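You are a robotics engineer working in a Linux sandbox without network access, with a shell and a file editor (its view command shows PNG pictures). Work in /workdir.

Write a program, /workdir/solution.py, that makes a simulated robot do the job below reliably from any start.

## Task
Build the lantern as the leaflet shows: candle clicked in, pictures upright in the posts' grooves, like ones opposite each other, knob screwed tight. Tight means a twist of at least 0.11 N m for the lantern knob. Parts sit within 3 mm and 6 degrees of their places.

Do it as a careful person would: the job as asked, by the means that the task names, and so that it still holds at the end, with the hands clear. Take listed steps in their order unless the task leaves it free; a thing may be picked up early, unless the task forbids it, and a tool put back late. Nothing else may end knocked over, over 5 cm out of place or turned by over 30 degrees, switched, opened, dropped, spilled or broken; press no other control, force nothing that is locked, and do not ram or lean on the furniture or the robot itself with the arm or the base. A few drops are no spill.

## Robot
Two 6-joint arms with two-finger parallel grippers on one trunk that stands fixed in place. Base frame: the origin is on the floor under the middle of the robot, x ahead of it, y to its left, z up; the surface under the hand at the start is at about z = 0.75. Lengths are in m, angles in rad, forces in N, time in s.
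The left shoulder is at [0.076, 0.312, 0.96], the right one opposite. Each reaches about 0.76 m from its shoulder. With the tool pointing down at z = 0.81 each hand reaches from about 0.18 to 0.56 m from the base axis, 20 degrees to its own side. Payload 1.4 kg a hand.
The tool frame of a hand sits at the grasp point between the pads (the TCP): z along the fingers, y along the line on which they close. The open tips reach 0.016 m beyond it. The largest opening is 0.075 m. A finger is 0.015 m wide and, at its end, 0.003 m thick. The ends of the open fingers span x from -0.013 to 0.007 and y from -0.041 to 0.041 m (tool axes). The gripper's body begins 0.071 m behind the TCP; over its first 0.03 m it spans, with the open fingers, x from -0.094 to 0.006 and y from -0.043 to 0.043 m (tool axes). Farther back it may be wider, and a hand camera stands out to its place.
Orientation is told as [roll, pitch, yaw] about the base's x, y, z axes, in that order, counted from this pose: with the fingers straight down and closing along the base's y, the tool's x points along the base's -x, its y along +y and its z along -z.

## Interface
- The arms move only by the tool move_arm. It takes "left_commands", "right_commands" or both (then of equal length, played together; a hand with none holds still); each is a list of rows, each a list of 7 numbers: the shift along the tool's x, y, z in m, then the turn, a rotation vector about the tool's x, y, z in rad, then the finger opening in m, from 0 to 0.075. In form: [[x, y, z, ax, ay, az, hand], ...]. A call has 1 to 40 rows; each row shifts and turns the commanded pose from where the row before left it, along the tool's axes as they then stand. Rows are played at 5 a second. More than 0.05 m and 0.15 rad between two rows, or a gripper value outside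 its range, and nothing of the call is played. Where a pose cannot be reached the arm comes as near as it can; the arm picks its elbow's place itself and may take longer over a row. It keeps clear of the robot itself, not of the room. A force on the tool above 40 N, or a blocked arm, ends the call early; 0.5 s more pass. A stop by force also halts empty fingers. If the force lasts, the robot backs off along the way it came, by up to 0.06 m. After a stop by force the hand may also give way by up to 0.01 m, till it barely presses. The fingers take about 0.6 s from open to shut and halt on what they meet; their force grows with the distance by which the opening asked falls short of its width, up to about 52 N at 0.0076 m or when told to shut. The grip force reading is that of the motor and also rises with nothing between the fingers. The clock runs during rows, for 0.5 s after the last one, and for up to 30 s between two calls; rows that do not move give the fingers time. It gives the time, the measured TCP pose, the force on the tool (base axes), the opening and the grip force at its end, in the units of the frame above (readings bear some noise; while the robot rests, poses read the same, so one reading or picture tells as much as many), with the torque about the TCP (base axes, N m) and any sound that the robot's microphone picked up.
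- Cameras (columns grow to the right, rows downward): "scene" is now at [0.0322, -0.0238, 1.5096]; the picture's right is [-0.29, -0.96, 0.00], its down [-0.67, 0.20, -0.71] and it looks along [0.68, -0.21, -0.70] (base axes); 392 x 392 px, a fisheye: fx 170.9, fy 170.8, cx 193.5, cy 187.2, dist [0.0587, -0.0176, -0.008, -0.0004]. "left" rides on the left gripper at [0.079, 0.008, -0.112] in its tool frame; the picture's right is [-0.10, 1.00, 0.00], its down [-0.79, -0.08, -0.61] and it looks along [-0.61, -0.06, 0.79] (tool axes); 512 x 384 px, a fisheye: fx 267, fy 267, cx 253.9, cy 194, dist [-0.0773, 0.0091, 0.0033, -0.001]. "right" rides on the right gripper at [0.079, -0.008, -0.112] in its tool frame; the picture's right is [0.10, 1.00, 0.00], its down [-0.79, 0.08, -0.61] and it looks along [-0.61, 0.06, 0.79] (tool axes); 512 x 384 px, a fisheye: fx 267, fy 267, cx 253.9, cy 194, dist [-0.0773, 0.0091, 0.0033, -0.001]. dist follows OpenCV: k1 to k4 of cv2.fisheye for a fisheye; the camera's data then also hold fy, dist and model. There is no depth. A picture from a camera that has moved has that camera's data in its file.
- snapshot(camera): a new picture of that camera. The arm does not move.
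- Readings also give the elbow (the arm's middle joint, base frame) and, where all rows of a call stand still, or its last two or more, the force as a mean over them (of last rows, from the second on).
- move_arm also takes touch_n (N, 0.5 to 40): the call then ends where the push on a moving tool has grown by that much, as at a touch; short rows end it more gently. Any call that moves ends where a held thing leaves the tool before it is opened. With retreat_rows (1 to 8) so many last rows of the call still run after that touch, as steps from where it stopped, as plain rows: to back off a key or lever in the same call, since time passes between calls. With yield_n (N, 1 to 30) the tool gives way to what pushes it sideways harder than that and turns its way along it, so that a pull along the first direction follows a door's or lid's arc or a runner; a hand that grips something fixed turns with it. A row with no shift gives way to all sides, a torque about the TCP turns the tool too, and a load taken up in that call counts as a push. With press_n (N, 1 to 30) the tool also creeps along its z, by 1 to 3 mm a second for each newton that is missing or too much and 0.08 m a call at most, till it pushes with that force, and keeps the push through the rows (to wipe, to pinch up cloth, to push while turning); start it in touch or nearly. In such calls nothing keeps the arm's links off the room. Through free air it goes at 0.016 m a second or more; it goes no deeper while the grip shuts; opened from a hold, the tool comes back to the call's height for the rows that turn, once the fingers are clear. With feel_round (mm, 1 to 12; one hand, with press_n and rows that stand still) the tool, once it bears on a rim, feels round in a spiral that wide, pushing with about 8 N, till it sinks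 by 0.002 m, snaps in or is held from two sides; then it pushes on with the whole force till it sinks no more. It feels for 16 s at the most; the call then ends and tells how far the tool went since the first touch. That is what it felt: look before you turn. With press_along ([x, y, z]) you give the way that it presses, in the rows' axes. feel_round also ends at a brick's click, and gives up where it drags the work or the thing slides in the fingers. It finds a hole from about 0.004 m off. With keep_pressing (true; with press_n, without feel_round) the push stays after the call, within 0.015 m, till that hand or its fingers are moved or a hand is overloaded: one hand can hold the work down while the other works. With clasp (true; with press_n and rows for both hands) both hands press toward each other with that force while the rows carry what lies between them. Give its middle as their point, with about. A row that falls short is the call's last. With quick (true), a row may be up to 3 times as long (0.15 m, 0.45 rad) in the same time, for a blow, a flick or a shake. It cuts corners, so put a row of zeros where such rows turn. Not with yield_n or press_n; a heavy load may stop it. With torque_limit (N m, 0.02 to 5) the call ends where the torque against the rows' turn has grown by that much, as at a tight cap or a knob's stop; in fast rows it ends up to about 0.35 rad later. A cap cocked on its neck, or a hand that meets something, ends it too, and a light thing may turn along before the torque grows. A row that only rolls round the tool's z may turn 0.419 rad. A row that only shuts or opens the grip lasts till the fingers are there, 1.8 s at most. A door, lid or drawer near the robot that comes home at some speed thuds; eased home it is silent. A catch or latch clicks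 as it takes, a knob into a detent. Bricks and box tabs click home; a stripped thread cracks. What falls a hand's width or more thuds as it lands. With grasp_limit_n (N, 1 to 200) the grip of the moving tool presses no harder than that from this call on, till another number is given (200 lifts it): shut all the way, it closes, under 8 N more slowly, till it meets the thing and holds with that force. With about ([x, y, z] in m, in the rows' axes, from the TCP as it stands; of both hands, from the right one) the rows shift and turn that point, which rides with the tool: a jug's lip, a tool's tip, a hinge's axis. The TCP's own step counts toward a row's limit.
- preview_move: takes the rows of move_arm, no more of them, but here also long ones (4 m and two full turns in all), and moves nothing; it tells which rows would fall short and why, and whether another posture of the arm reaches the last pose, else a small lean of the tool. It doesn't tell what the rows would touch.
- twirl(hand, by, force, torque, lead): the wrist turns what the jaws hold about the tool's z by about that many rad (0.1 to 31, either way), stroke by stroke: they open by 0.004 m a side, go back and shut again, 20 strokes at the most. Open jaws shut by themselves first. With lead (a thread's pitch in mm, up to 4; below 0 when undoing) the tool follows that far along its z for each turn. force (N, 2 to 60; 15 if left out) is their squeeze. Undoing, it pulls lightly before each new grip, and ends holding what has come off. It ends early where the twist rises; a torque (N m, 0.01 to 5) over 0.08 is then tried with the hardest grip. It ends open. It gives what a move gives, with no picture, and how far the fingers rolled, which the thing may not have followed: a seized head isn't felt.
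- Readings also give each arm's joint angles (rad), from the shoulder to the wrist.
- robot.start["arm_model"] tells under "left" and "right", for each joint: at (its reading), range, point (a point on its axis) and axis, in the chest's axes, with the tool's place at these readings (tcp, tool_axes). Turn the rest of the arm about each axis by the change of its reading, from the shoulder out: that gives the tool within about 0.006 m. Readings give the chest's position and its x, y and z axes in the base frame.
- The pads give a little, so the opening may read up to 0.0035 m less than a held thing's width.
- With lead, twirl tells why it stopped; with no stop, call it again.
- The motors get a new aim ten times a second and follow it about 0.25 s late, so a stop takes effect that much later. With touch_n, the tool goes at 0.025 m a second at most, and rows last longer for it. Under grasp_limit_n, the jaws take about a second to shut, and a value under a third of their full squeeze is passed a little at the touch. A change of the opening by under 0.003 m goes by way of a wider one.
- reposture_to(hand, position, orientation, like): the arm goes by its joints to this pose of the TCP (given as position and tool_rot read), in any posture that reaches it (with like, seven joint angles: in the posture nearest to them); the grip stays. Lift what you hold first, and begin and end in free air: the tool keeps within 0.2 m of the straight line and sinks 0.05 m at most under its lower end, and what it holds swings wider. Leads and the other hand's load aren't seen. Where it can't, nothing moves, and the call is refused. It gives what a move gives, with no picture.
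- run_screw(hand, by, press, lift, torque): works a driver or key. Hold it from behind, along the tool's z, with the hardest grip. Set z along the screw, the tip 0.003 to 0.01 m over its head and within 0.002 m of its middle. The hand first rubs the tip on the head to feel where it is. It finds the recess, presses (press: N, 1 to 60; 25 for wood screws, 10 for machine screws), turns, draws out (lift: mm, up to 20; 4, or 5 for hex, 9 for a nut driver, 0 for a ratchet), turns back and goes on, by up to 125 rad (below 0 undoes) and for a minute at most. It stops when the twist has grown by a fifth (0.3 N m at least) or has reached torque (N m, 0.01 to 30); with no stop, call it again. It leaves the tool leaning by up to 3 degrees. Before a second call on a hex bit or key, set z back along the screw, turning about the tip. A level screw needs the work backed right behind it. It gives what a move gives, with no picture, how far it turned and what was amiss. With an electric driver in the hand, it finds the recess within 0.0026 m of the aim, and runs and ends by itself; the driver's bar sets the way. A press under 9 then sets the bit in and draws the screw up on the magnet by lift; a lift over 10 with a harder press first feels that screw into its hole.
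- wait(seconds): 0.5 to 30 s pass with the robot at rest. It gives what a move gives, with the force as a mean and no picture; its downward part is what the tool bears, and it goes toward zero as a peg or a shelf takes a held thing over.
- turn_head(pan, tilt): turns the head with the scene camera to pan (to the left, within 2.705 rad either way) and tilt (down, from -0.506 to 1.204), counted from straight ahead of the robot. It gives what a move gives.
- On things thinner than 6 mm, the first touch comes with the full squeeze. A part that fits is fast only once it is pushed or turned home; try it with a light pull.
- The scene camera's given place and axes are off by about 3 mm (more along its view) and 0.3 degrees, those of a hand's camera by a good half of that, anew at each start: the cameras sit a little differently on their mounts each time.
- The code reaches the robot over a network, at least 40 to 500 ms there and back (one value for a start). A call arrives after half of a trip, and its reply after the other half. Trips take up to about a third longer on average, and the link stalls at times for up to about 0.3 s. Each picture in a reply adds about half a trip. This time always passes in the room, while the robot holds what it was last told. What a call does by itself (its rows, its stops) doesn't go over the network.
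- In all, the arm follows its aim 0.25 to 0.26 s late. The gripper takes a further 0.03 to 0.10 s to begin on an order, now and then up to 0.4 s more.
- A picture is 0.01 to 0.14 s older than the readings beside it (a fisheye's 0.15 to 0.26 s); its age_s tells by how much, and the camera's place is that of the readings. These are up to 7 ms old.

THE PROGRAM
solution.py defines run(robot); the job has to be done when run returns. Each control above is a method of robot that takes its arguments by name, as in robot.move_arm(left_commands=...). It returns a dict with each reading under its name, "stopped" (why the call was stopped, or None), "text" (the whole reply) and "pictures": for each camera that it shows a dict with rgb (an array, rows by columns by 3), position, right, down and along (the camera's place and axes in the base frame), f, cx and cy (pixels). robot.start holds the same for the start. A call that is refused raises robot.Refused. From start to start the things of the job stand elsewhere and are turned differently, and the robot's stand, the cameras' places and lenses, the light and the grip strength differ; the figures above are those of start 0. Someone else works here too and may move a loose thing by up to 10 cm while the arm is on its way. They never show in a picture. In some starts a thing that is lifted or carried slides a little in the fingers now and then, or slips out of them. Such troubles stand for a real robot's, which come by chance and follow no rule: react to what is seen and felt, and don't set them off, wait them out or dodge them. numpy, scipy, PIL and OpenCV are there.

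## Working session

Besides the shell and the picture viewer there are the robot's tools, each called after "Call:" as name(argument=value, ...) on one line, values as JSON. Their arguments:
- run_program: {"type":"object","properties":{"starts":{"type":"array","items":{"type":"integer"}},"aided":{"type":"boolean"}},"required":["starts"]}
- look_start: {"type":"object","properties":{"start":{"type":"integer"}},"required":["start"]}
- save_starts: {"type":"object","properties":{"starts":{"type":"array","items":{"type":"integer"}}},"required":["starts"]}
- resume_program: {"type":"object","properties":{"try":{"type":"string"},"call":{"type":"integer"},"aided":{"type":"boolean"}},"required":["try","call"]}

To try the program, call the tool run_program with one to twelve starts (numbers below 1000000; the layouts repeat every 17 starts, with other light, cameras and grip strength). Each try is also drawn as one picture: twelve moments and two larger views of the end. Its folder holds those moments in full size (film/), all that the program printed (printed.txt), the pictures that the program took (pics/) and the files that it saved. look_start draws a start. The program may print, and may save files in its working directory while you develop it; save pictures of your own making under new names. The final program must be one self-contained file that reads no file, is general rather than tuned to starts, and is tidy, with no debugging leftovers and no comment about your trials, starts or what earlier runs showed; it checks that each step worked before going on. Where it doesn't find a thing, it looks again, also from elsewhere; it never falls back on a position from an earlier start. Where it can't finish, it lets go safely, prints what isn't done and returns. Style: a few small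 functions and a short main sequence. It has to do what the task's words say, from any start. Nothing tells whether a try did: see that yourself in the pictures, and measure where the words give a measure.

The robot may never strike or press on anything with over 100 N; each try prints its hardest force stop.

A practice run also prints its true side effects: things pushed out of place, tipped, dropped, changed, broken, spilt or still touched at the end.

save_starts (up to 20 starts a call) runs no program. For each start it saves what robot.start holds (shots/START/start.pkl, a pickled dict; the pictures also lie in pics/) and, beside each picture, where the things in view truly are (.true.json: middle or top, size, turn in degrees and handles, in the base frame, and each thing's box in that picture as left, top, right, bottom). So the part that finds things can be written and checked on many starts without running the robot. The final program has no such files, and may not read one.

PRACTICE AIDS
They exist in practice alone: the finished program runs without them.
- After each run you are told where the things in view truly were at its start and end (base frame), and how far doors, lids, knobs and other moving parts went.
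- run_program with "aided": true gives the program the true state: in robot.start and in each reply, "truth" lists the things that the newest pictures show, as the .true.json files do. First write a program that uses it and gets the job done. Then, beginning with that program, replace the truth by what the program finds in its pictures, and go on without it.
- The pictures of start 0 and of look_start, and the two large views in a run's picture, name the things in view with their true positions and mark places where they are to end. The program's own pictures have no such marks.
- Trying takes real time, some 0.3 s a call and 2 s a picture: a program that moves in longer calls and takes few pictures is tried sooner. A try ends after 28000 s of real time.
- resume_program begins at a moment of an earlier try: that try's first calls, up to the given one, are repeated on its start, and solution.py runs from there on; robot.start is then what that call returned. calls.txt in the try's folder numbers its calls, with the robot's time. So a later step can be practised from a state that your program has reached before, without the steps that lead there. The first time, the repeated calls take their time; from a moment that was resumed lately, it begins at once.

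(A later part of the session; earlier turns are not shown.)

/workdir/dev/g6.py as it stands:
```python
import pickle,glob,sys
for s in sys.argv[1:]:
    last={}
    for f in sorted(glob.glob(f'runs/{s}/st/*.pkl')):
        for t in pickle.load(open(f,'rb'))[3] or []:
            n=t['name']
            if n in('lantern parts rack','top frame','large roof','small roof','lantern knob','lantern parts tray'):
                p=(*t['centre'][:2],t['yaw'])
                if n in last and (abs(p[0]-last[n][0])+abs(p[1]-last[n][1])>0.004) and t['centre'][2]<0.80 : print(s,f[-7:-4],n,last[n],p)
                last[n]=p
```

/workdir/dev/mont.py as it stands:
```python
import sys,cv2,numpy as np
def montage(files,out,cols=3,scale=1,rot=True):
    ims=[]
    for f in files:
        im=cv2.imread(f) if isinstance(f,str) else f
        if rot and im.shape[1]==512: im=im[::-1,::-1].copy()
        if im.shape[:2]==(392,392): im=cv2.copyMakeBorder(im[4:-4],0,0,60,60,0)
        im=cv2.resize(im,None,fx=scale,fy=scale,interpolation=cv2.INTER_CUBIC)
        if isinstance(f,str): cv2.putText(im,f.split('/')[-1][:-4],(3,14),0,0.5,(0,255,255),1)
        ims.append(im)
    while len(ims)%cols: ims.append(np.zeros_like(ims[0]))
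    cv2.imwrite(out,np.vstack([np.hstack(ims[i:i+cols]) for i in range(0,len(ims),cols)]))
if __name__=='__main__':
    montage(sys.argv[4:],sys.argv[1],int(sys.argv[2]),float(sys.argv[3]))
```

Call:
run_program(starts=[29,30,31,32,33,34,35,36,37,38,39,41], aided=true)

```text
start 29: the program ran to its end; ended at 1766 s after 906 calls; force stops 0; side effects: none; picture: runs/027_start29/film.png
truly, at the start (base frame, m): lantern base middle [0.388, -0.1, 0.765], turned -65.0 degrees; lantern post middle [0.346, 0.044, 0.819], turned -89.0 degrees; lantern post middle [0.398, 0.045, 0.819], turned 91.0 degrees; lantern post middle [0.45, 0.046, 0.819], turned 1.0 degrees; lantern post middle [0.502, 0.046, 0.819], turned -179.0 degrees; blossom panel middle [0.343, 0.169, 0.806], turned -89.0 degrees; fish panel middle [0.395, 0.17, 0.806], turned -89.0 degrees; blossom panel middle [0.499, 0.171, 0.806], turned -89.0 degrees; fish panel middle [0.447, 0.171, 0.806], turned -89.0 degrees; top frame middle [0.367, -0.296, 0.798], turned -95.0 degrees; large roof middle [0.527, -0.319, 0.772], turned -95.0 degrees; small roof middle [0.48, -0.454, 0.769], turned -12.0 degrees; plastic candle middle [0.517, -0.053, 0.776], turned -60.0 degrees; lantern knob middle [0.565, -0.506, 0.773], turned -46.0 degrees; lantern parts tray middle [0.447, -0.371, 0.755], turned -95.0 degrees; lantern parts rack middle [0.445, 0.131, 0.76], turned -89.0 degrees
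truly, at the end (base frame, m): lantern base middle [0.307, -0.063, 0.765], turned -10.0 degrees; lantern post middle [0.27, -0.009, 0.822], turned -101.0 degrees; lantern post middle [0.253, -0.1, 0.822], turned -10.0 degrees; lantern post middle [0.36, -0.026, 0.822], turned 169.0 degrees; blossom panel middle [0.316, -0.018, 0.822], turned -11.0 degrees; fish panel middle [0.262, -0.055, 0.822], turned -101.0 degrees; top frame middle [0.307, -0.063, 0.917], turned -11.0 degrees; large roof middle [0.307, -0.063, 0.903], turned -11.0 degrees; small roof middle [0.307, -0.063, 0.936], turned 79.0 degrees; lantern knob middle [0.307, -0.063, 0.97], turned 84.0 degrees; lantern parts rack middle [0.445, 0.131, 0.76], turned -89.0 degrees; lantern parts tray middle [0.447, -0.372, 0.755], turned -95.0 degrees
[62] the base is not where it was
[90] the left arm was stopped: stopped in row 5 (left hand): the held thing
[903] the right arm was stopped: out of reach
<run_path>.Failed: the right arm was stopped: out of reach
[906] end, real 3378 cpu 172

start 30: the program ran to its end; ended at 681 s after 252 calls; force stops 0; side effects: lc blue plug d was pushed out of place; picture: runs/027_start30/film.png
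truly, at the start (base frame, m): lantern base middle [0.403, -0.046, 0.765], turned 116.0 degrees; lantern post middle [0.354, 0.087, 0.819], turned -88.0 degrees; lantern post middle [0.406, 0.089, 0.819], turned 92.0 degrees; lantern post middle [0.458, 0.09, 0.819], turned 2.0 degrees; lantern post middle [0.51, 0.092, 0.819], turned -178.0 degrees; blossom panel middle [0.349, 0.212, 0.806], turned -88.0 degrees; fish panel middle [0.401, 0.214, 0.806], turned -88.0 degrees; blossom panel middle [0.505, 0.217, 0.806], turned -88.0 degrees; fish panel middle [0.453, 0.215, 0.806], turned -88.0 degrees; top frame middle [0.343, -0.274, 0.798], turned -83.0 degrees; large roof middle [0.504, -0.262, 0.772], turned -83.0 degrees; small roof middle [0.522, -0.411, 0.769], turned -83.0 degrees; plastic candle middle [0.559, -0.018, 0.776], turned -64.0 degrees; lantern knob middle [0.367, -0.17, 0.769], turned 18.0 degrees; lantern parts tray middle [0.438, -0.331, 0.755], turned -83.0 degrees; lantern parts rack middle [0.452, 0.175, 0.76], turned -88.0 degrees
truly, at the end (base frame, m): lantern base middle [0.329, -0.184, 0.765], turned 116.0 degrees; lantern post middle [0.281, -0.086, 0.819], turned -42.0 degrees; lantern post middle [0.315, -0.047, 0.819], turned 138.0 degrees; lantern post middle [0.319, -0.071, 0.777], turned 130.0 degrees; lantern post middle [0.384, 0.031, 0.819], turned -133.0 degrees; blossom panel middle [0.193, -0.004, 0.806], turned -41.0 degrees; fish panel middle [0.224, 0.038, 0.806], turned -41.0 degrees; blossom panel middle [0.292, 0.115, 0.806], turned -41.0 degrees; fish panel middle [0.259, 0.077, 0.806], turned -41.0 degrees; top frame middle [0.369, -0.348, 0.798], turned -76.0 degrees; large roof middle [0.524, -0.304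, 0.772], turned -75.0 degrees; small roof middle [0.563, -0.449, 0.769], turned -75.0 degrees; plastic candle middle [0.329, -0.184, 0.798], turned -9.0 degrees; lantern knob middle [0.393, -0.237, 0.769], turned -46.0 degrees; red plug middle [0.333, -0.581, 0.756], turned 66.0 degrees; yellow plug middle [0.374, -0.589, 0.756], turned 80.0 degrees
truly, parts that move: slide switch slides from 0 (shut) to 14 (open) mm: 0 at the start, 0 to 0 on the way, 0 at the end
[162] the post is not where it was
[224] the post is not where it was
RuntimeError: slow
[252] end, real 1084 cpu 150

start 31: the program ran to its end; ended at 1858 s after 899 calls; force stops 0; side effects: none; picture: runs/027_start31/film.png
truly, at the start (base frame, m): lantern base middle [0.36, -0.105, 0.765], turned 112.0 degrees; lantern post middle [0.345, 0.035, 0.819], turned -90.0 degrees; lantern post middle [0.397, 0.035, 0.819], turned 90.0 degrees; lantern post middle [0.449, 0.035, 0.819], turned 0.0 degrees; lantern post middle [0.501, 0.035, 0.819], turned -180.0 degrees; blossom panel middle [0.343, 0.16, 0.806], turned -90.0 degrees; fish panel middle [0.395, 0.16, 0.806], turned -90.0 degrees; blossom panel middle [0.499, 0.16, 0.806], turned -90.0 degrees; fish panel middle [0.447, 0.16, 0.806], turned -90.0 degrees; top frame middle [0.363, -0.312, 0.798], turned -90.0 degrees; large roof middle [0.524, -0.32, 0.772], turned -90.0 degrees; small roof middle [0.524, -0.47, 0.769], turned -90.0 degrees; plastic candle middle [0.604, 0.061, 0.776], turned 96.0 degrees; lantern knob middle [0.403, -0.427, 0.773], turned 73.0 degrees; lantern parts tray middle [0.45, -0.38, 0.755], turned -90.0 degrees; lantern parts rack middle [0.445, 0.12, 0.76], turned -90.0 degrees
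truly, at the end (base frame, m): lantern base middle [0.317, -0.071, 0.765], turned 78.0 degrees; lantern post middle [0.371, -0.036, 0.822], turned 167.0 degrees; lantern post middle [0.262, -0.106, 0.822], turned -12.0 degrees; lantern post middle [0.281, -0.016, 0.822], turned -102.0 degrees; blossom panel middle [0.272, -0.061, 0.822], turned -103.0 degrees; fish panel middle [0.327, -0.026, 0.822], turned -13.0 degrees; top frame middle [0.317, -0.071, 0.917], turned -13.0 degrees; large roof middle [0.316, -0.071, 0.903], turned -12.0 degrees; small roof middle [0.316, -0.071, 0.936], turned -13.0 degrees; lantern knob middle [0.317, -0.071, 0.97], turned -164.0 degrees; red plug middle [0.33, -0.618, 0.756], turned 90.0 degrees; yellow plug middle [0.372, -0.633, 0.756], turned 90.0 degrees; blue plug middle [0.414, -0.603, 0.756], turned 90.0 degrees; lantern parts tray middle [0.45, -0.38, 0.755], turned -90.0 degrees
[309] the blossom panel is not where it was
[899] end, real 3565 cpu 172

start 32: the program ran to its end; ended at 248 s after 124 calls; force stops 0; side effects: none; picture: runs/027_start32/film.png
truly, at the start (base frame, m): lantern base middle [0.418, -0.123, 0.765], turned -93.0 degrees; lantern post middle [0.295, 0.035, 0.819], turned -90.0 degrees; lantern post middle [0.347, 0.035, 0.819], turned 90.0 degrees; lantern post middle [0.399, 0.035, 0.819], turned 0.0 degrees; lantern post middle [0.451, 0.035, 0.819], turned -180.0 degrees; blossom panel middle [0.293, 0.16, 0.806], turned -90.0 degrees; fish panel middle [0.345, 0.16, 0.806], turned -90.0 degrees; blossom panel middle [0.449, 0.16, 0.806], turned -90.0 degrees; fish panel middle [0.397, 0.16, 0.806], turned -90.0 degrees; top frame middle [0.32, -0.318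, 0.798], turned -89.0 degrees; large roof middle [0.481, -0.323, 0.772], turned -89.0 degrees; small roof middle [0.435, -0.476, 0.769], turned 9.0 degrees; plastic candle middle [0.496, 0.177, 0.782], turned 71.0 degrees; lantern knob middle [0.22, -0.296, 0.769], turned 53.0 degrees; lantern parts tray middle [0.408, -0.384, 0.755], turned -89.0 degrees; lantern parts rack middle [0.395, 0.12, 0.76], turned -90.0 degrees
truly, at the end (base frame, m): lantern base middle [0.277, -0.092, 0.765], turned -20.0 degrees; lantern post middle [0.295, 0.035, 0.819], turned -90.0 degrees; lantern post middle [0.347, 0.035, 0.819], turned 90.0 degrees; lantern post middle [0.399, 0.035, 0.819], turned 0.0 degrees; lantern post middle [0.451, 0.035, 0.819], turned -180.0 degrees; blossom panel middle [0.293, 0.16, 0.806], turned -90.0 degrees; fish panel middle [0.345, 0.16, 0.806], turned -90.0 degrees; blossom panel middle [0.449, 0.16, 0.806], turned -90.0 degrees; fish panel middle [0.397, 0.16, 0.806], turned -90.0 degrees; top frame middle [0.32, -0.318, 0.798], turned -89.0 degrees; large roof middle [0.481, -0.323, 0.772], turned -89.0 degrees; small roof middle [0.435, -0.476, 0.769], turned 9.0 degrees; plastic candle middle [0.496, 0.177, 0.782], turned 71.0 degrees; lantern knob middle [0.22, -0.296, 0.769], turned 53.0 degrees; lantern parts rack middle [0.395, 0.12, 0.76], turned -90.0 degrees; lantern leaflet middle [0.719, -0.093, 0.883], turned -92.0 degrees
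truly, parts that move: slide switch slides from 0 (shut) to 14 (open) mm: 0 at the start, 0 to 0 on the way, 0 at the end
[95] the candle is not where it was
[101] the candle is not where it was
[107] the candle is not where it was
[115] the candle is not where it was
[121] the candle is not where it was
<run_path>.Failed: the candle is not in its place
[124] end, real 368 cpu 28

start 33: the program ran to its end; ended at 1286 s after 723 calls; force stops 0; side effects: none; picture: runs/027_start33/film.png
truly, at the start (base frame, m): lantern base middle [0.507, -0.09, 0.765], turned -81.0 degrees; lantern post middle [0.329, 0.049, 0.819], turned -87.0 degrees; lantern post middle [0.381, 0.052, 0.819], turned 93.0 degrees; lantern post middle [0.433, 0.055, 0.819], turned 3.0 degrees; lantern post middle [0.485, 0.057, 0.819], turned -177.0 degrees; blossom panel middle [0.321, 0.174, 0.806], turned -87.0 degrees; fish panel middle [0.373, 0.176, 0.806], turned -87.0 degrees; blossom panel middle [0.477, 0.182, 0.806], turned -87.0 degrees; fish panel middle [0.425, 0.179, 0.806], turned -87.0 degrees; top frame middle [0.347, -0.339, 0.798], turned -85.0 degrees; large roof middle [0.507, -0.292, 0.772], turned -87.0 degrees; small roof middle [0.514, -0.441, 0.769], turned -87.0 degrees; plastic candle middle [0.552, 0.068, 0.782], turned 154.0 degrees; lantern knob middle [0.421, -0.45, 0.773], turned 20.0 degrees; lantern parts rack middle [0.425, 0.139, 0.76], turned -87.0 degrees; lantern parts tray middle [0.436, -0.355, 0.755], turned -87.0 degrees
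truly, at the end (base frame, m): lantern base middle [0.318, -0.07, 0.765], turned -11.0 degrees; lantern post middle [0.282, -0.016, 0.822], turned -101.0 degrees; lantern post middle [0.264, -0.107, 0.822], turned -11.0 degrees; lantern post middle [0.372, -0.034, 0.822], turned 169.0 degrees; blossom panel middle [0.326, -0.025, 0.822], turned -11.0 degrees; fish panel middle [0.273, -0.062, 0.822], turned -101.0 degrees; top frame middle [0.318, -0.07, 0.917], turned -11.0 degrees; large roof middle [0.318, -0.07, 0.903], turned -11.0 degrees; small roof middle [0.318, -0.07, 0.936], turned -11.0 degrees; lantern knob middle [0.318, -0.07, 0.973], turned -17.0 degrees; blue plug middle [0.414, -0.603, 0.756], turned 90.0 degrees; red plug middle [0.33, -0.618, 0.756], turned 90.0 degrees; yellow plug middle [0.372, -0.633, 0.756], turned 90.0 degrees; lantern parts tray middle [0.436, -0.355, 0.755], turned -87.0 degrees; circuit board middle [0.54, -0.83, 0.783], turned -90.0 degrees
truly, parts that move: slide switch slides from 0 (shut) to 14 (open) mm: 0 at the start, 0 to 0 on the way, 0 at the end
[433] the fish panel is not where it was
[439] the fish panel is not where it was
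[599] the knob does not show in the fingers
[668] the knob is not on the stud
<run_path>.Failed: the knob is not to be seen
[723] end, real 2426 cpu 161

start 34: the program ran to its end; ended at 952 s after 515 calls; force stops 0; side effects: none; picture: runs/027_start34/film.png
truly, at the start (base frame, m): lantern base middle [0.566, -0.003, 0.765], turned 171.0 degrees; lantern post middle [0.445, 0.135, 0.819], turned -90.0 degrees; lantern post middle [0.497, 0.135, 0.819], turned 90.0 degrees; lantern post middle [0.549, 0.135, 0.819], turned 0.0 degrees; lantern post middle [0.601, 0.135, 0.819], turned -180.0 degrees; blossom panel middle [0.443, 0.26, 0.806], turned -90.0 degrees; fish panel middle [0.495, 0.26, 0.806], turned -90.0 degrees; blossom panel middle [0.599, 0.26, 0.806], turned -90.0 degrees; fish panel middle [0.547, 0.26, 0.806], turned -90.0 degrees; top frame middle [0.439, -0.24, 0.798], turned -3.0 degrees; large roof middle [0.611, -0.202, 0.772], turned -94.0 degrees; small roof middle [0.57, -0.336, 0.769], turned -93.0 degrees; plastic candle middle [0.365, 0.174, 0.776], turned -104.0 degrees; lantern knob middle [0.476, -0.389, 0.773], turned 86.0 degrees; red plug middle [0.43, -0.518, 0.756], turned 90.0 degrees; lantern parts rack middle [0.545, 0.22, 0.76], turned -90.0 degrees
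truly, at the end (base frame, m): lantern base middle [0.412, 0.009, 0.765], turned -171.0 degrees; lantern post middle [0.449, 0.063, 0.822], turned -171.0 degrees; lantern post middle [0.373, -0.044, 0.822], turned 9.0 degrees; lantern post middle [0.358, 0.047, 0.822], turned -81.0 degrees; lantern post middle [0.464, -0.029, 0.822], turned 100.0 degrees; blossom panel middle [0.457, 0.018, 0.822], turned -81.0 degrees; fish panel middle [0.419, -0.036, 0.822], turned 9.0 degrees; blossom panel middle [0.366, 0.003, 0.822], turned -81.0 degrees; fish panel middle [0.548, 0.263, 0.806], turned -89.0 degrees; top frame middle [0.439, -0.24, 0.798], turned -3.0 degrees; large roof middle [0.611, -0.202, 0.772], turned -94.0 degrees; small roof middle [0.57, -0.336, 0.769], turned -93.0 degrees; lantern parts rack middle [0.545, 0.222, 0.76], turned -89.0 degrees; lantern parts tray middle [0.533, -0.257, 0.755], turned -94.0 degrees; lantern leaflet middle [0.878, 0.012, 0.883], turned -88.0 degrees
[488] the fish panel is not where it was
[494] the fish panel is not where it was
[500] the fish panel is not where it was
[506] the fish panel is not where it was
[512] the fish panel is not where it was
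<run_path>.Failed: the fish panel is not in its place
[515] end, real 1782 cpu 103

start 35: the program ran to its end; ended at 1184 s after 639 calls; force stops 0; side effects: nl panel3 is still touched; picture: runs/027_start35/film.png
truly, at the start (base frame, m): lantern base middle [0.355, -0.03, 0.765], turned 79.0 degrees; lantern post middle [0.308, 0.148, 0.819], turned -91.0 degrees; lantern post middle [0.36, 0.147, 0.819], turned 89.0 degrees; lantern post middle [0.412, 0.146, 0.819], turned -1.0 degrees; lantern post middle [0.464, 0.145, 0.819], turned 179.0 degrees; blossom panel middle [0.308, 0.273, 0.806], turned -91.0 degrees; fish panel middle [0.36, 0.272, 0.806], turned -91.0 degrees; blossom panel middle [0.464, 0.27, 0.806], turned -91.0 degrees; fish panel middle [0.412, 0.271, 0.806], turned -91.0 degrees; top frame middle [0.318, -0.254, 0.798], turned -167.0 degrees; large roof middle [0.474, -0.22, 0.772], turned -90.0 degrees; small roof middle [0.474, -0.37, 0.769], turned -90.0 degrees; plastic candle middle [0.231, 0.179, 0.776], turned -180.0 degrees; lantern knob middle [0.262, -0.362, 0.773], turned -116.0 degrees; lantern parts tray middle [0.4, -0.28, 0.755], turned -90.0 degrees; lantern parts rack middle [0.409, 0.231, 0.76], turned -91.0 degrees
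truly, at the end (base frame, m): lantern base middle [0.322, 0.037, 0.765], turned 90.0 degrees; lantern post middle [0.276, 0.084, 0.822], turned -90.0 degrees; lantern post middle [0.367, -0.009, 0.822], turned 92.0 degrees; lantern post middle [0.275, -0.009, 0.822], turned 0.0 degrees; lantern post middle [0.368, 0.083, 0.822], turned 180.0 degrees; blossom panel middle [0.321, 0.083, 0.822], turned 0.0 degrees; fish panel middle [0.276, 0.037, 0.822], turned -90.0 degrees; blossom panel middle [0.32, -0.009, 0.822], turned -1.0 degrees; fish panel middle [0.363, 0.037, 0.936], turned -90.0 degrees; top frame middle [0.318, -0.254, 0.798], turned -167.0 degrees; large roof middle [0.474, -0.22, 0.772], turned -90.0 degrees; small roof middle [0.474, -0.37, 0.769], turned -90.0 degrees; plastic candle middle [0.322, 0.037, 0.798], turned -129.0 degrees; lantern knob middle [0.262, -0.362, 0.773], turned -116.0 degrees; lantern parts rack middle [0.409, 0.231, 0.76], turned -91.0 degrees; lantern leaflet middle [0.714, -0.009, 0.883], turned -99.0 degrees
truly, parts that move: slide switch slides from 0 (shut) to 14 (open) mm: 0 at the start, 0 to 0 on the way, 0 at the end
[399] the fish panel does not sit in its place
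[419] the left arm finds no clear way
RuntimeError: slow
[639] end, real 2282 cpu 142

start 36: the program ran to its end; ended at 2241 s after 1040 calls; force stops 0; side effects: nl knob is still touched; picture: runs/027_start36/film.png
truly, at the start (base frame, m): lantern base middle [0.346, -0.16, 0.765], turned 27.0 degrees; lantern post middle [0.34, 0.003, 0.819], turned -93.0 degrees; lantern post middle [0.392, 0.0, 0.819], turned 87.0 degrees; lantern post middle [0.444, -0.003, 0.819], turned -3.0 degrees; lantern post middle [0.496, -0.006, 0.819], turned 177.0 degrees; blossom panel middle [0.346, 0.128, 0.806], turned -93.0 degrees; fish panel middle [0.398, 0.125, 0.806], turned -93.0 degrees; blossom panel middle [0.502, 0.119, 0.806], turned -93.0 degrees; fish panel middle [0.45, 0.122, 0.806], turned -93.0 degrees; top frame middle [0.369, -0.399, 0.798], turned -80.0 degrees; large roof middle [0.524, -0.37, 0.772], turned -90.0 degrees; small roof middle [0.524, -0.52, 0.769], turned -90.0 degrees; plastic candle middle [0.515, -0.116, 0.776], turned 95.0 degrees; lantern knob middle [0.268, -0.343, 0.769], turned -109.0 degrees; lantern parts tray middle [0.45, -0.43, 0.755], turned -90.0 degrees; lantern parts rack middle [0.445, 0.082, 0.76], turned -93.0 degrees
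truly, at the end (base frame, m): lantern base middle [0.308, -0.115, 0.765], turned 76.0 degrees; lantern post middle [0.365, -0.082, 0.822], turned 165.0 degrees; lantern post middle [0.252, -0.148, 0.822], turned -14.0 degrees; lantern post middle [0.276, -0.059, 0.822], turned -104.0 degrees; blossom panel middle [0.264, -0.103, 0.822], turned -105.0 degrees; fish panel middle [0.32, -0.071, 0.822], turned -15.0 degrees; top frame middle [0.308, -0.115, 0.917], turned -15.0 degrees; large roof middle [0.308, -0.115, 0.903], turned -15.0 degrees; small roof middle [0.308, -0.115, 0.936], turned -15.0 degrees; lantern knob middle [0.308, -0.115, 0.97], turned -87.0 degrees; lantern parts rack middle [0.445, 0.082, 0.76], turned -93.0 degrees; lantern parts tray middle [0.45, -0.43, 0.755], turned -90.0 degrees
truly, parts that move: slide switch slides from 0 (shut) to 14 (open) mm: 0 at the start, 0 to 0 on the way, 0 at the end
RuntimeError: slow
[1040] end, real 4521 cpu 190

start 37: the program ran to its end; ended at 1710 s after 877 calls; force stops 0; side effects: none; picture: runs/027_start37/film.png
truly, at the start (base frame, m): lantern base middle [0.404, -0.109, 0.765], turned 64.0 degrees; lantern post middle [0.383, 0.041, 0.819], turned -92.0 degrees; lantern post middle [0.436, 0.039, 0.819], turned 88.0 degrees; lantern post middle [0.487, 0.038, 0.819], turned -2.0 degrees; lantern post middle [0.539, 0.036, 0.819], turned 178.0 degrees; blossom panel middle [0.386, 0.166, 0.806], turned -92.0 degrees; fish panel middle [0.438, 0.164, 0.806], turned -92.0 degrees; blossom panel middle [0.542, 0.161, 0.806], turned -92.0 degrees; fish panel middle [0.49, 0.162, 0.806], turned -92.0 degrees; top frame middle [0.399, -0.306, 0.798], turned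 -89.0 degrees; large roof middle [0.56, -0.31, 0.772], turned -89.0 degrees; small roof middle [0.564, -0.46, 0.769], turned -89.0 degrees; plastic candle middle [0.493, 0.253, 0.779], turned 76.0 degrees; lantern knob middle [0.38, -0.51, 0.773], turned 59.0 degrees; red plug middle [0.38, -0.618, 0.756], turned 90.0 degrees; yellow plug middle [0.422, -0.633, 0.756], turned 90.0 degrees
truly, at the end (base frame, m): lantern base middle [0.362, -0.07, 0.765], turned 79.0 degrees; lantern post middle [0.325, -0.016, 0.822], turned -101.0 degrees; lantern post middle [0.308, -0.107, 0.822], turned -11.0 degrees; lantern post middle [0.416, -0.033, 0.822], turned 169.0 degrees; blossom panel middle [0.371, -0.025, 0.822], turned -11.0 degrees; fish panel middle [0.317, -0.061, 0.822], turned -101.0 degrees; top frame middle [0.362, -0.07, 0.918], turned -11.0 degrees; large roof middle [0.362, -0.07, 0.903], turned -10.0 degrees; small roof middle [0.362, -0.07, 0.936], turned -11.0 degrees; lantern knob middle [0.362, -0.07, 0.97], turned -171.0 degrees; lantern parts rack middle [0.486, 0.123, 0.76], turned -92.0 degrees; lantern parts tray middle [0.488, -0.372, 0.755], turned -89.0 degrees; lantern leaflet middle [0.787, -0.094, 0.883], turned -88.0 degrees
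[874] the right arm was stopped: out of reach
<run_path>.Failed: the right arm was stopped: out of reach
[877] end, real 3311 cpu 159

start 38: the program ran to its end; ended at 995 s after 567 calls; force stops 0; side effects: none; picture: runs/027_start38/film.png
truly, at the start (base frame, m): lantern base middle [0.448, -0.022, 0.765], turned -85.0 degrees; lantern post middle [0.317, 0.141, 0.819], turned -83.0 degrees; lantern post middle [0.368, 0.147, 0.819], turned 97.0 degrees; lantern post middle [0.42, 0.153, 0.819], turned 7.0 degrees; lantern post middle [0.472, 0.159, 0.819], turned -173.0 degrees; blossom panel middle [0.3, 0.265, 0.806], turned -83.0 degrees; fish panel middle [0.352, 0.271, 0.806], turned -83.0 degrees; blossom panel middle [0.455, 0.283, 0.806], turned -83.0 degrees; fish panel middle [0.403, 0.277, 0.806], turned -83.0 degrees; top frame middle [0.318, -0.198, 0.798], turned -91.0 degrees; large roof middle [0.479, -0.209, 0.772], turned -91.0 degrees; small roof middle [0.424, -0.361, 0.769], turned 79.0 degrees; plastic candle middle [0.334, -0.061, 0.776], turned 29.0 degrees; lantern knob middle [0.227, -0.064, 0.769], turned 10.0 degrees; lantern parts tray middle [0.404, -0.268, 0.755], turned -91.0 degrees; lantern parts rack middle [0.406, 0.237, 0.76], turned -83.0 degrees
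truly, at the end (base frame, m): lantern base middle [0.437, 0.045, 0.765], turned -80.0 degrees; lantern post middle [0.384, 0.083, 0.822], turned -80.0 degrees; lantern post middle [0.49, 0.008, 0.822], turned 100.0 degrees; lantern post middle [0.4, -0.008, 0.822], turned 10.0 degrees; lantern post middle [0.474, 0.099, 0.822], turned -170.0 degrees; blossom panel middle [0.43, 0.091, 0.822], turned 10.0 degrees; fish panel middle [0.391, 0.038, 0.822], turned -80.0 degrees; blossom panel middle [0.446, 0.0, 0.822], turned 10.0 degrees; top frame middle [0.437, 0.045, 0.917], turned -170.0 degrees; large roof middle [0.437, 0.045, 0.903], turned -80.0 degrees; small roof middle [0.437, 0.045, 0.936], turned 100.0 degrees; lantern knob middle [0.437, 0.045, 0.975], turned 160.0 degrees; lantern leaflet middle [0.715, -0.032, 0.883], turned -84.0 degrees; lantern parts rack middle [0.406, 0.237, 0.76], turned -83.0 degrees; lantern parts tray middle [0.404, -0.268, 0.755], turned -91.0 degrees
[564] the knob is not on the stud
<run_path>.Failed: the right arm was stopped: out of reach
[567] end, real 1957 cpu 116

start 39: the program ran to its end; ended at 2043 s after 948 calls; force stops 0; side effects: none; picture: runs/027_start39/film.png
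truly, at the start (base frame, m): lantern base middle [0.343, -0.16, 0.765], turned 33.0 degrees; lantern post middle [0.284, -0.005, 0.819], turned -93.0 degrees; lantern post middle [0.336, -0.008, 0.819], turned 87.0 degrees; lantern post middle [0.388, -0.011, 0.819], turned -3.0 degrees; lantern post middle [0.44, -0.014, 0.819], turned 177.0 degrees; blossom panel middle [0.289, 0.119, 0.806], turned -93.0 degrees; fish panel middle [0.341, 0.117, 0.806], turned -93.0 degrees; blossom panel middle [0.444, 0.111, 0.806], turned -93.0 degrees; fish panel middle [0.392, 0.114, 0.806], turned -93.0 degrees; top frame middle [0.293, -0.36, 0.798], turned -90.0 degrees; large roof middle [0.454, -0.367, 0.772], turned -90.0 degrees; small roof middle [0.455, -0.517, 0.769], turned -90.0 degrees; plastic candle middle [0.489, -0.004, 0.782], turned -130.0 degrees; lantern knob middle [0.581, -0.496, 0.769], turned -134.0 degrees; lantern parts tray middle [0.381, -0.428, 0.755], turned -90.0 degrees; lantern parts rack middle [0.388, 0.074, 0.76], turned -93.0 degrees
truly, at the end (base frame, m): lantern base middle [0.275, -0.139, 0.765], turned 67.0 degrees; lantern post middle [0.251, -0.079, 0.822], turned -114.0 degrees; lantern post middle [0.336, -0.115, 0.822], turned 157.0 degrees; lantern post middle [0.215, -0.163, 0.822], turned -23.0 degrees; blossom panel middle [0.233, -0.121, 0.822], turned -114.0 degrees; fish panel middle [0.294, -0.097, 0.822], turned -24.0 degrees; top frame middle [0.275, -0.139, 0.917], turned 66.0 degrees; large roof middle [0.275, -0.139, 0.903], turned -24.0 degrees; small roof middle [0.275, -0.139, 0.936], turned -24.0 degrees; lantern knob middle [0.275, -0.139, 0.97], turned -26.0 degrees; lantern parts rack middle [0.388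, 0.074, 0.76], turned -93.0 degrees; lantern parts tray middle [0.381, -0.428, 0.755], turned -90.0 degrees
truly, parts that move: slide switch slides from 0 (shut) to 14 (open) mm: 0 at the start, 0 to 0 on the way, 0 at the end
[476] the right arm was stopped: stopped in row 19 (right hand): the held th
RuntimeError: slow
[948] end, real 4042 cpu 167

start 41: the program ran to its end; ended at 321 s after 183 calls; force stops 0; side effects: none; picture: runs/027_start41/film.png
truly, at the start (base frame, m): lantern base middle [0.337, -0.053, 0.765], turned -95.0 degrees; lantern post middle [0.345, 0.085, 0.819], turned -90.0 degrees; lantern post middle [0.397, 0.085, 0.819], turned 90.0 degrees; lantern post middle [0.449, 0.085, 0.819], turned 0.0 degrees; lantern post middle [0.501, 0.085, 0.819], turned -180.0 degrees; blossom panel middle [0.343, 0.21, 0.806], turned -90.0 degrees; fish panel middle [0.395, 0.21, 0.806], turned -90.0 degrees; blossom panel middle [0.499, 0.21, 0.806], turned -90.0 degrees; fish panel middle [0.447, 0.21, 0.806], turned -90.0 degrees; top frame middle [0.363, -0.262, 0.798], turned -90.0 degrees; large roof middle [0.515, -0.09, 0.768], turned -164.0 degrees; small roof middle [0.524, -0.42, 0.769], turned -90.0 degrees; plastic candle middle [0.288, 0.067, 0.779], turned -101.0 degrees; lantern knob middle [0.724, -0.374, 0.769], turned 138.0 degrees; lantern parts tray middle [0.45, -0.33, 0.755], turned -90.0 degrees; lantern parts rack middle [0.445, 0.17, 0.76], turned -90.0 degrees
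truly, at the end (base frame, m): lantern base middle [0.312, -0.053, 0.765], turned -90.0 degrees; lantern post middle [0.345, 0.085, 0.819], turned -90.0 degrees; lantern post middle [0.397, 0.085, 0.819], turned 90.0 degrees; lantern post middle [0.449, 0.085, 0.819], turned 0.0 degrees; lantern post middle [0.41, -0.158, 0.766], turned 90.0 degrees; blossom panel middle [0.343, 0.21, 0.806], turned -90.0 degrees; fish panel middle [0.395, 0.21, 0.806], turned -90.0 degrees; blossom panel middle [0.499, 0.21, 0.806], turned -90.0 degrees; fish panel middle [0.447, 0.21, 0.806], turned -90.0 degrees; top frame middle [0.363, -0.262, 0.798], turned -90.0 degrees; large roof middle [0.515, -0.09, 0.768], turned -164.0 degrees; small roof middle [0.524, -0.42, 0.769], turned -90.0 degrees; plastic candle middle [0.312, -0.053, 0.798], turned -29.0 degrees; lantern knob middle [0.724, -0.374, 0.769], turned 138.0 degrees; lantern parts tray middle [0.45, -0.33, 0.755], turned -90.0 degrees; lantern parts rack middle [0.445, 0.17, 0.76], turned -90.0 degrees
[165] the post does not sit in its place
[171] no grip takes the post to its place
[174] no grip takes the post to its place
[177] no grip takes the post to its place
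[180] no grip takes the post to its place
<run_path>.Failed: the post is not in its place
[183] end, real 591 cpu 43
```

```bash
cd /workdir/runs; for s in 29 31 36 37 39; do echo "== $s"; sed -n '/STEP screw_knob/,$p' 027_start$s/log.txt | grep 'stroke' | sed 's/(0\.[0-9]*, -*0\.[0-9]*, /(/g; s/ stroke//; s/ yaw//' | awk '{printf "%s %s h%s y%s/%s k%s%s | ", substr($3,1,1),$4,$6,$7,$8,$9,$10}' | tr -d '[(' | cut -c1-1500; echo; done; grep -h STOP 027_start{29,31,37,38}/log.txt | cut -c1-220 | tail -12
```

```text
== 29
F 0.03 h7.5 y79/-27 k0.977,-47.0, | F 0.04 h6.8 y80/-17 k0.976,-46.0, | F 0.03 h6.1 y80/-17 k0.975,165.0, | F 0.05 h5.8 y80/-17 k0.975,15.0, | F 0.11 h5.2 y80/-17 k0.974,-134.0, | F 0.05 h4.2 y80/-17 k0.974,77.0, | F 0.1 h4.1 y80/-17 k0.973,-72.0, | F 0.06 h3.6 y80/-17 k0.973,139.0, | F 0.04 h3.1 y80/-17 k0.973,-10.0, | F 0.02 h2.5 y80/-17 k0.972,-159.0, | F 0.07 h2.0 y80/-17 k0.972,52.0, | F 0.09 h1.5 y80/-17 k0.971,-98.0, | F 0.08 h1.5 y80/-16 k0.971,113.0, | F 0.09 h1.1 y80/-17 k0.971,-36.0, | F 0.12 h0.4 y80/-16 k0.97,175.0, | T -0.02 h0.3 y79/125 k0.97,94.0, | T -0.04 h0.4 y80/127 k0.97,87.0, | 

== 31
F 0.03 h7.5 y79/-28 k0.977,72.0, | F 0.05 h6.4 y80/-18 k0.976,73.0, | F 0.03 h6.0 y80/-18 k0.975,-77.0, | F 0.05 h5.5 y80/-18 k0.975,134.0, | F 0.06 h5.3 y80/-18 k0.974,-15.0, | F 0.06 h4.6 y80/-18 k0.974,-165.0, | F 0.1 h4.0 y80/-18 k0.973,47.0, | F 0.05 h3.7 y80/-18 k0.973,-103.0, | F 0.08 h3.4 y80/-18 k0.973,108.0, | F 0.02 h2.9 y80/-18 k0.972,-42.0, | F 0.04 h2.7 y80/-19 k0.972,169.0, | F 0.05 h2.2 y80/-18 k0.971,20.0, | F 0.03 h1.7 y80/-18 k0.971,-130.0, | F 0.08 h1.2 y80/-18 k0.971,82.0, | F 0.14 h1.0 y79/-18 k0.97,-66.0, | T 0.0 h0.8 y79/115 k0.97,-155.0, | F 0.11 h0.8 y79/-17 k0.97,-158.0, | F 0.2 h0.6 y79/-17 k0.97,-159.0, | T -0.03 h0.3 y79/125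 k0.97,-163.0, | T -0.03 h0.5 y79/127 k0.97,-164.0, | 

== 36
F 0.07 h7.5 y79/-23 k0.977,165.0, | F 0.03 h6.8 y79/-23 k0.976,165.0, | F 0.05 h6.5 y79/-23 k0.975,17.0, | F 0.09 h5.9 y79/-23 k0.975,-132.0, | F 0.08 h5.4 y79/-23 k0.974,79.0, | F 0.05 h5.0 y79/-23 k0.974,-70.0, | F 0.04 h4.5 y79/-23 k0.973,141.0, | F 0.09 h4.3 y80/-23 k0.973,-8.0, | F 0.06 h4.1 y79/-23 k0.973,-157.0, | F 0.06 h3.6 y79/-22 k0.972,55.0, | F 0.04 h2.5 y80/-23 k0.972,-94.0, | F 0.07 h2.5 y80/-23 k0.971,117.0, | F 0.08 h2.1 y80/-23 k0.971,-32.0, | F 0.03 h1.8 y80/-22 k0.971,179.0, | F 0.11 h1.4 y80/-22 k0.97,30.0, | F 0.15 h1.1 y79/-22 k0.97,-57.0, | F 0.15 h1.1 y79/-22 k0.97,-67.0, | T -0.01 h0.8 y79/113 k0.97,-71.0, | F 0.16 h0.9 y79/-22 k0.97,-71.0, | F 0.19 h0.3 y78/-22 k0.97,-74.0, | F 0.18 h0.5 y78/-22 k0.97,-77.0, | F 0.21 h0.5 y78/-21 k0.97,-79.0, | F 0.17 h0.3 y77/-22 k0.97,-81.0, | F 0.22 h0.4 y77/-21 k0.97,-81.0, | F 0.12 h0.3 y77/-22 k0.97,-83.0, | F 0.17 h0.4 y77/-22 k0.97,-83.0, | F 0.19 h0.5 y77/-22 k0.97,-85.0, | F 0.16 h0.1 y76/-22 k0.97,-86.0, | T -0.05 h0 y76/116 k0.97,-87.0, | F 0.0 h0.4 y76/128 k0.97,-87.0, | 

== 37
F 0.02 h7.5 y169/-31 k0.977,55.0, | F 0.06 h6.0 y171/-22 k0.976,55.0, | F 0.1 h4.8 y170/-32 k0.975,-94.0, | F 0.07 h4.8 y170/-22 k0.975,117.0, | F 0.04 h4.6 y170/-22 k0.974,-32.0, | F 0.08 h4.6 y170/-22 k0.974,179.0, | F 0.0 h3.3 y170/-32 k0.973,30.0, | F 0.05 h2.9 y169/-22 k0.973,-120.0, | F 0.08 h2.4 y169/-32 k0.973,92.0, | F 0.04 h1.7 y170/-22 k0.972,-57.0, | F 0.04 h1.3 y170/-22 k0.972,154.0, | F 0.05 h0.8 y170/-22 k0.971,5.0, | F 0.07 h0.2 y170/-22 k0.971,-144.0, | F 0.09 h0.0 y170/-22 k0.971,67.0, | F 0.15 h0 y170/-21 k0.97,-83.0, | T -0.03 h0 y169/122 k0.97,-166.0, | T -0.03 h0 y170/56 k0.97,-171.0, | 

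== 39
F 0.03 h7.5 y159/-22 k0.978,-142.0, | F 0.08 h6.3 y160/-24 k0.976,-141.0, | F 0.04 h5.9 y160/-24 k0.975,69.0, | F 0.06 h5.5 y160/-24 k0.975,-80.0, | F 0.04 h5.3 y159/-24 k0.974,131.0, | F 0.07 h4.5 y159/-24 k0.974,-18.0, | F 0.03 h4.1 y159/-24 k0.973,-167.0, | F 0.07 h3.6 y159/-24 k0.973,43.0, | F 0.08 h3.4 y159/-24 k0.973,-106.0, | F 0.08 h3.1 y159/-24 k0.972,106.0, | F 0.08 h2.5 y159/-24 k0.972,-43.0, | F 0.02 h2.0 y159/-24 k0.971,167.0, | F 0.09 h1.6 y159/-24 k0.971,19.0, | F 0.04 h1.2 y159/-24 k0.971,-130.0, | F 0.08 h1.0 y159/-24 k0.97,81.0, | F 0.1 h0.2 y159/-24 k0.97,0.0, | T -0.04 h0.1 y159/29 k0.97,-3.0, | F 0.12 h0.2 y159/-24 k0.97,-11.0, | F 0.14 h0.1 y158/-23 k0.97,-13.0, | F 0.1 h0.2 y158/-24 k0.97,-17.0, | F 0.1 h0.1 y158/-24 k0.97,-18.0, | F 0.12 h0.1 y158/-24 k0.97,-19.0, | F 0.14 h0.3 y158/-23 k0.97,-20.0, | F 0.14 h0.2 y158/-24 k0.97,-22.0, | F 0.14 h0 y157/-24 k0.97,-24.0, | T -0.01 h0 y157/105 k0.97,-25.0, | F 0.19 h0 y157/-23 k0.97,-25.0, | 

[890 1745s]    STOP move_arm stopped in row 5 (right hand): the torque grew by the amount asked; the commanded pose is now the measured one stopped in row 5 (right hand): the torque grew by the amount asked; the commande
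[898 1757s]    STOP move_arm stopped in row 4 (right hand): the torque grew by the amount asked; the commanded pose is now the measured one stopped in row 4 (right hand): the torque grew by the amount asked; the commande
[902 1762s]    STOP move_arm None right hand out of reach, approached as far as the arm can: row 6 (row 6: joint 4 at its end (1 is at the shoulder); short by 0.006 m and 0.0 rad) 
[905 1765s]    STOP move_arm None right hand out of reach, approached as far as the arm can: row 1 (row 1: joint 4 at its end (1 is at the shoulder); short by 0.005 m and 0.017 rad) 
[863 1750s]    STOP move_arm stopped in row 8 (right hand): the torque grew by the amount asked; the commanded pose is now the measured one stopped in row 8 (right hand): the torque grew by the amount asked; the commande
[884 1828s]    STOP move_arm stopped in row 4 (right hand): the torque grew by the amount asked; the commanded pose is now the measured one stopped in row 4 (right hand): the torque grew by the amount asked; the commande
[893 1842s]    STOP move_arm stopped in row 4 (right hand): the torque grew by the amount asked; the commanded pose is now the measured one stopped in row 4 (right hand): the torque grew by the amount asked; the commande
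[860 1679s]    STOP move_arm stopped in row 4 (right hand): the torque grew by the amount asked; the commanded pose is now the measured one stopped in row 4 (right hand): the torque grew by the amount asked; the commande
[869 1700s]    STOP move_arm stopped in row 31 (right hand): the held thing left the tool; the commanded pose is now the measured one stopped in row 31 (right hand): the held thing left the tool; the commanded pose is no
[873 1706s]    STOP move_arm None right hand out of reach, approached as far as the arm can: row 6 (row 6: joint 4 at its end (1 is at the shoulder); short by 0.009 m and 0.0 rad) 
[876 1709s]    STOP move_arm None right hand out of reach, approached as far as the arm can: row 1 (row 1: joint 4 at its end (1 is at the shoulder); short by 0.003 m and 0.0 rad) 
[566 994s]    STOP move_arm None right hand out of reach, approached as far as the arm can: row 6 (row 6: joint 4 at its end (1 is at the shoulder); short by 0.008 m and 0.0 rad) 
```

```bash
cd /workdir; python3 dev/g6.py 027_start30 | head -8; grep -v 'pressed' runs/027_start30/log.txt | sed -n '/INSERTED candle/,$p' | cut -c1-140 | head -16
```

```text
027_start30 031 lantern parts rack (0.452, 0.175, -88.0) (0.45, 0.177, -89.0)
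027_start30 033 top frame (0.343, -0.274, -83.0) (0.367, -0.338, -75.0)
027_start30 033 large roof (0.504, -0.262, -83.0) (0.524, -0.304, -75.0)
027_start30 033 small roof (0.522, -0.411, -83.0) (0.563, -0.449, -75.0)
027_start30 033 lantern knob (0.367, -0.17, 18.0) (0.393, -0.237, -46.0)
027_start30 033 lantern parts rack (0.449, 0.177, -89.0) (0.283, 0.046, -41.0)
027_start30 033 lantern parts tray (0.438, -0.331, -83.0) (0.468, -0.382, -75.0)
027_start30 061 top frame (0.367, -0.338, -75.0) (0.369, -0.348, -76.0)
[111 253s] INSERTED candle [ 0.29 -0.56 -0.57 -0.01 -0.07 -0.49]
[111 253s] STEP insert_posts
[111 253s] TAKE post [0.46, 0.091, 0.759]
[115 271s] look 29 left bas0.91 rac0.70 pos0.94 pos0.99 pos1.03 pos0.87 fis1.01 fis0.51 blo0.32! blo0.79 can0.75
[117 274s] look 30 left bas0.88 rac0.70 pos0.95 pos0.99 pos1.04 pos0.90 fis1.07 fis0.51 blo0.28! blo0.80 can0.72
[125 289s] look 31 left bas0.73 rac0.25! pos0.48! pos0.44! pos1.05 pos1.05 pos0.78 fis0.15! blo0.18! blo0.31! kno1.03 can0.73
[125 289s] took post left 0.0153 tilt 24
[128 296s] look 32 right bas0.96 lar1.00 top0.85 sma1.00 kno1.04 can0.90
[128 296s] watch 0.343
[131 303s] look 33 right bas0.40! lar0.27! top0.36! sma0.26! pos0.93 pos0.91 kno0.33! can0.04!
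[132 303s] look 34 left bas0.24! lar0.20! top0.35! rac0.06! pos0.01! pos0.01! pos1.05 pos1.01 pos0.02! fis0.02! fis0.08! blo0.05! blo0.21! k
[137 314s] look 35 right bas0.38! lar0.27! top0.37! sma0.26! pos0.86 pos0.85 kno0.29! can0.23!
[138 314s] look 36 left bas0.26! lar0.39! top0.36! rac0.28! pos0.01! pos0.01! pos1.09 pos1.06 pos0.01! fis0.02! blo0.70 kno0.15! can0.41
[142 323s] look 37 right bas0.37! lar0.27! top0.36! sma0.26! pos0.83 pos0.80 kno0.29! can0.15!
[143 323s] look 38 left bas0.25! lar0.38! top0.35! rac0.26! pos0.01! pos0.01! pos1.12 pos1.11 pos0.01! fis0.02! blo0.63 blo0.18! kno0.13! ca
[143 323s] SLID post [-3.54 -0.17  0.38  0.52 -0.66  0.25]
```

```bash
cd /workdir; grep 'look' runs/027_start32/log.txt | tail -4 | cut -c1-150; grep -B1 'not where' runs/027_start3[134]/log.txt -h | grep look | cut -c1-150 | head -5; a=$(grep -B1 -m1 'not where' runs/027_start32/log.txt | head -1 | awk '{printf "%03d",$4}'); b=$(grep -B1 -m1 'not where' runs/027_start34/log.txt | head -1 | awk '{printf "%03d",$4}'); c=$(grep -B1 -m1 'not on the stud' runs/027_start38/log.txt | head -1 | awk '{printf "%03d",$4}'); python3 dev/mont.py dev/a.png 2 0.6 runs/027_start30/ov/031.jpg runs/027_start32/ov/$a.jpg runs/027_start34/ov/$b.jpg runs/027_start38/ov/$c.jpg
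```

```text
[115 236s] look 31 left rac0.78 pos1.01 pos1.02 fis0.73 blo0.41
[118 240s] look 32 left rac0.89 pos1.04 pos0.99 blo0.43 can0.96
[121 244s] look 33 left rac0.78 pos1.07 pos1.01 fis0.68 blo0.40
[124 247s] look 34 left rac0.90 pos1.03 pos0.99 blo0.45 can0.97
[309 587s] look 97 left bas0.79 rac0.33! fis0.29! fis0.31! blo0.04! blo0.21! can0.77
[433 741s] look 147 left bas0.82 rac0.76 pos1.04 fis0.41! blo0.85
[439 752s] look 149 left rac0.79 pos1.00 fis0.40!
[488 896s] look 168 left rac0.78 pos0.93 pos0.88 fis0.39! can1.16
[494 909s] look 170 left rac0.74 pos0.87 fis0.37!
```

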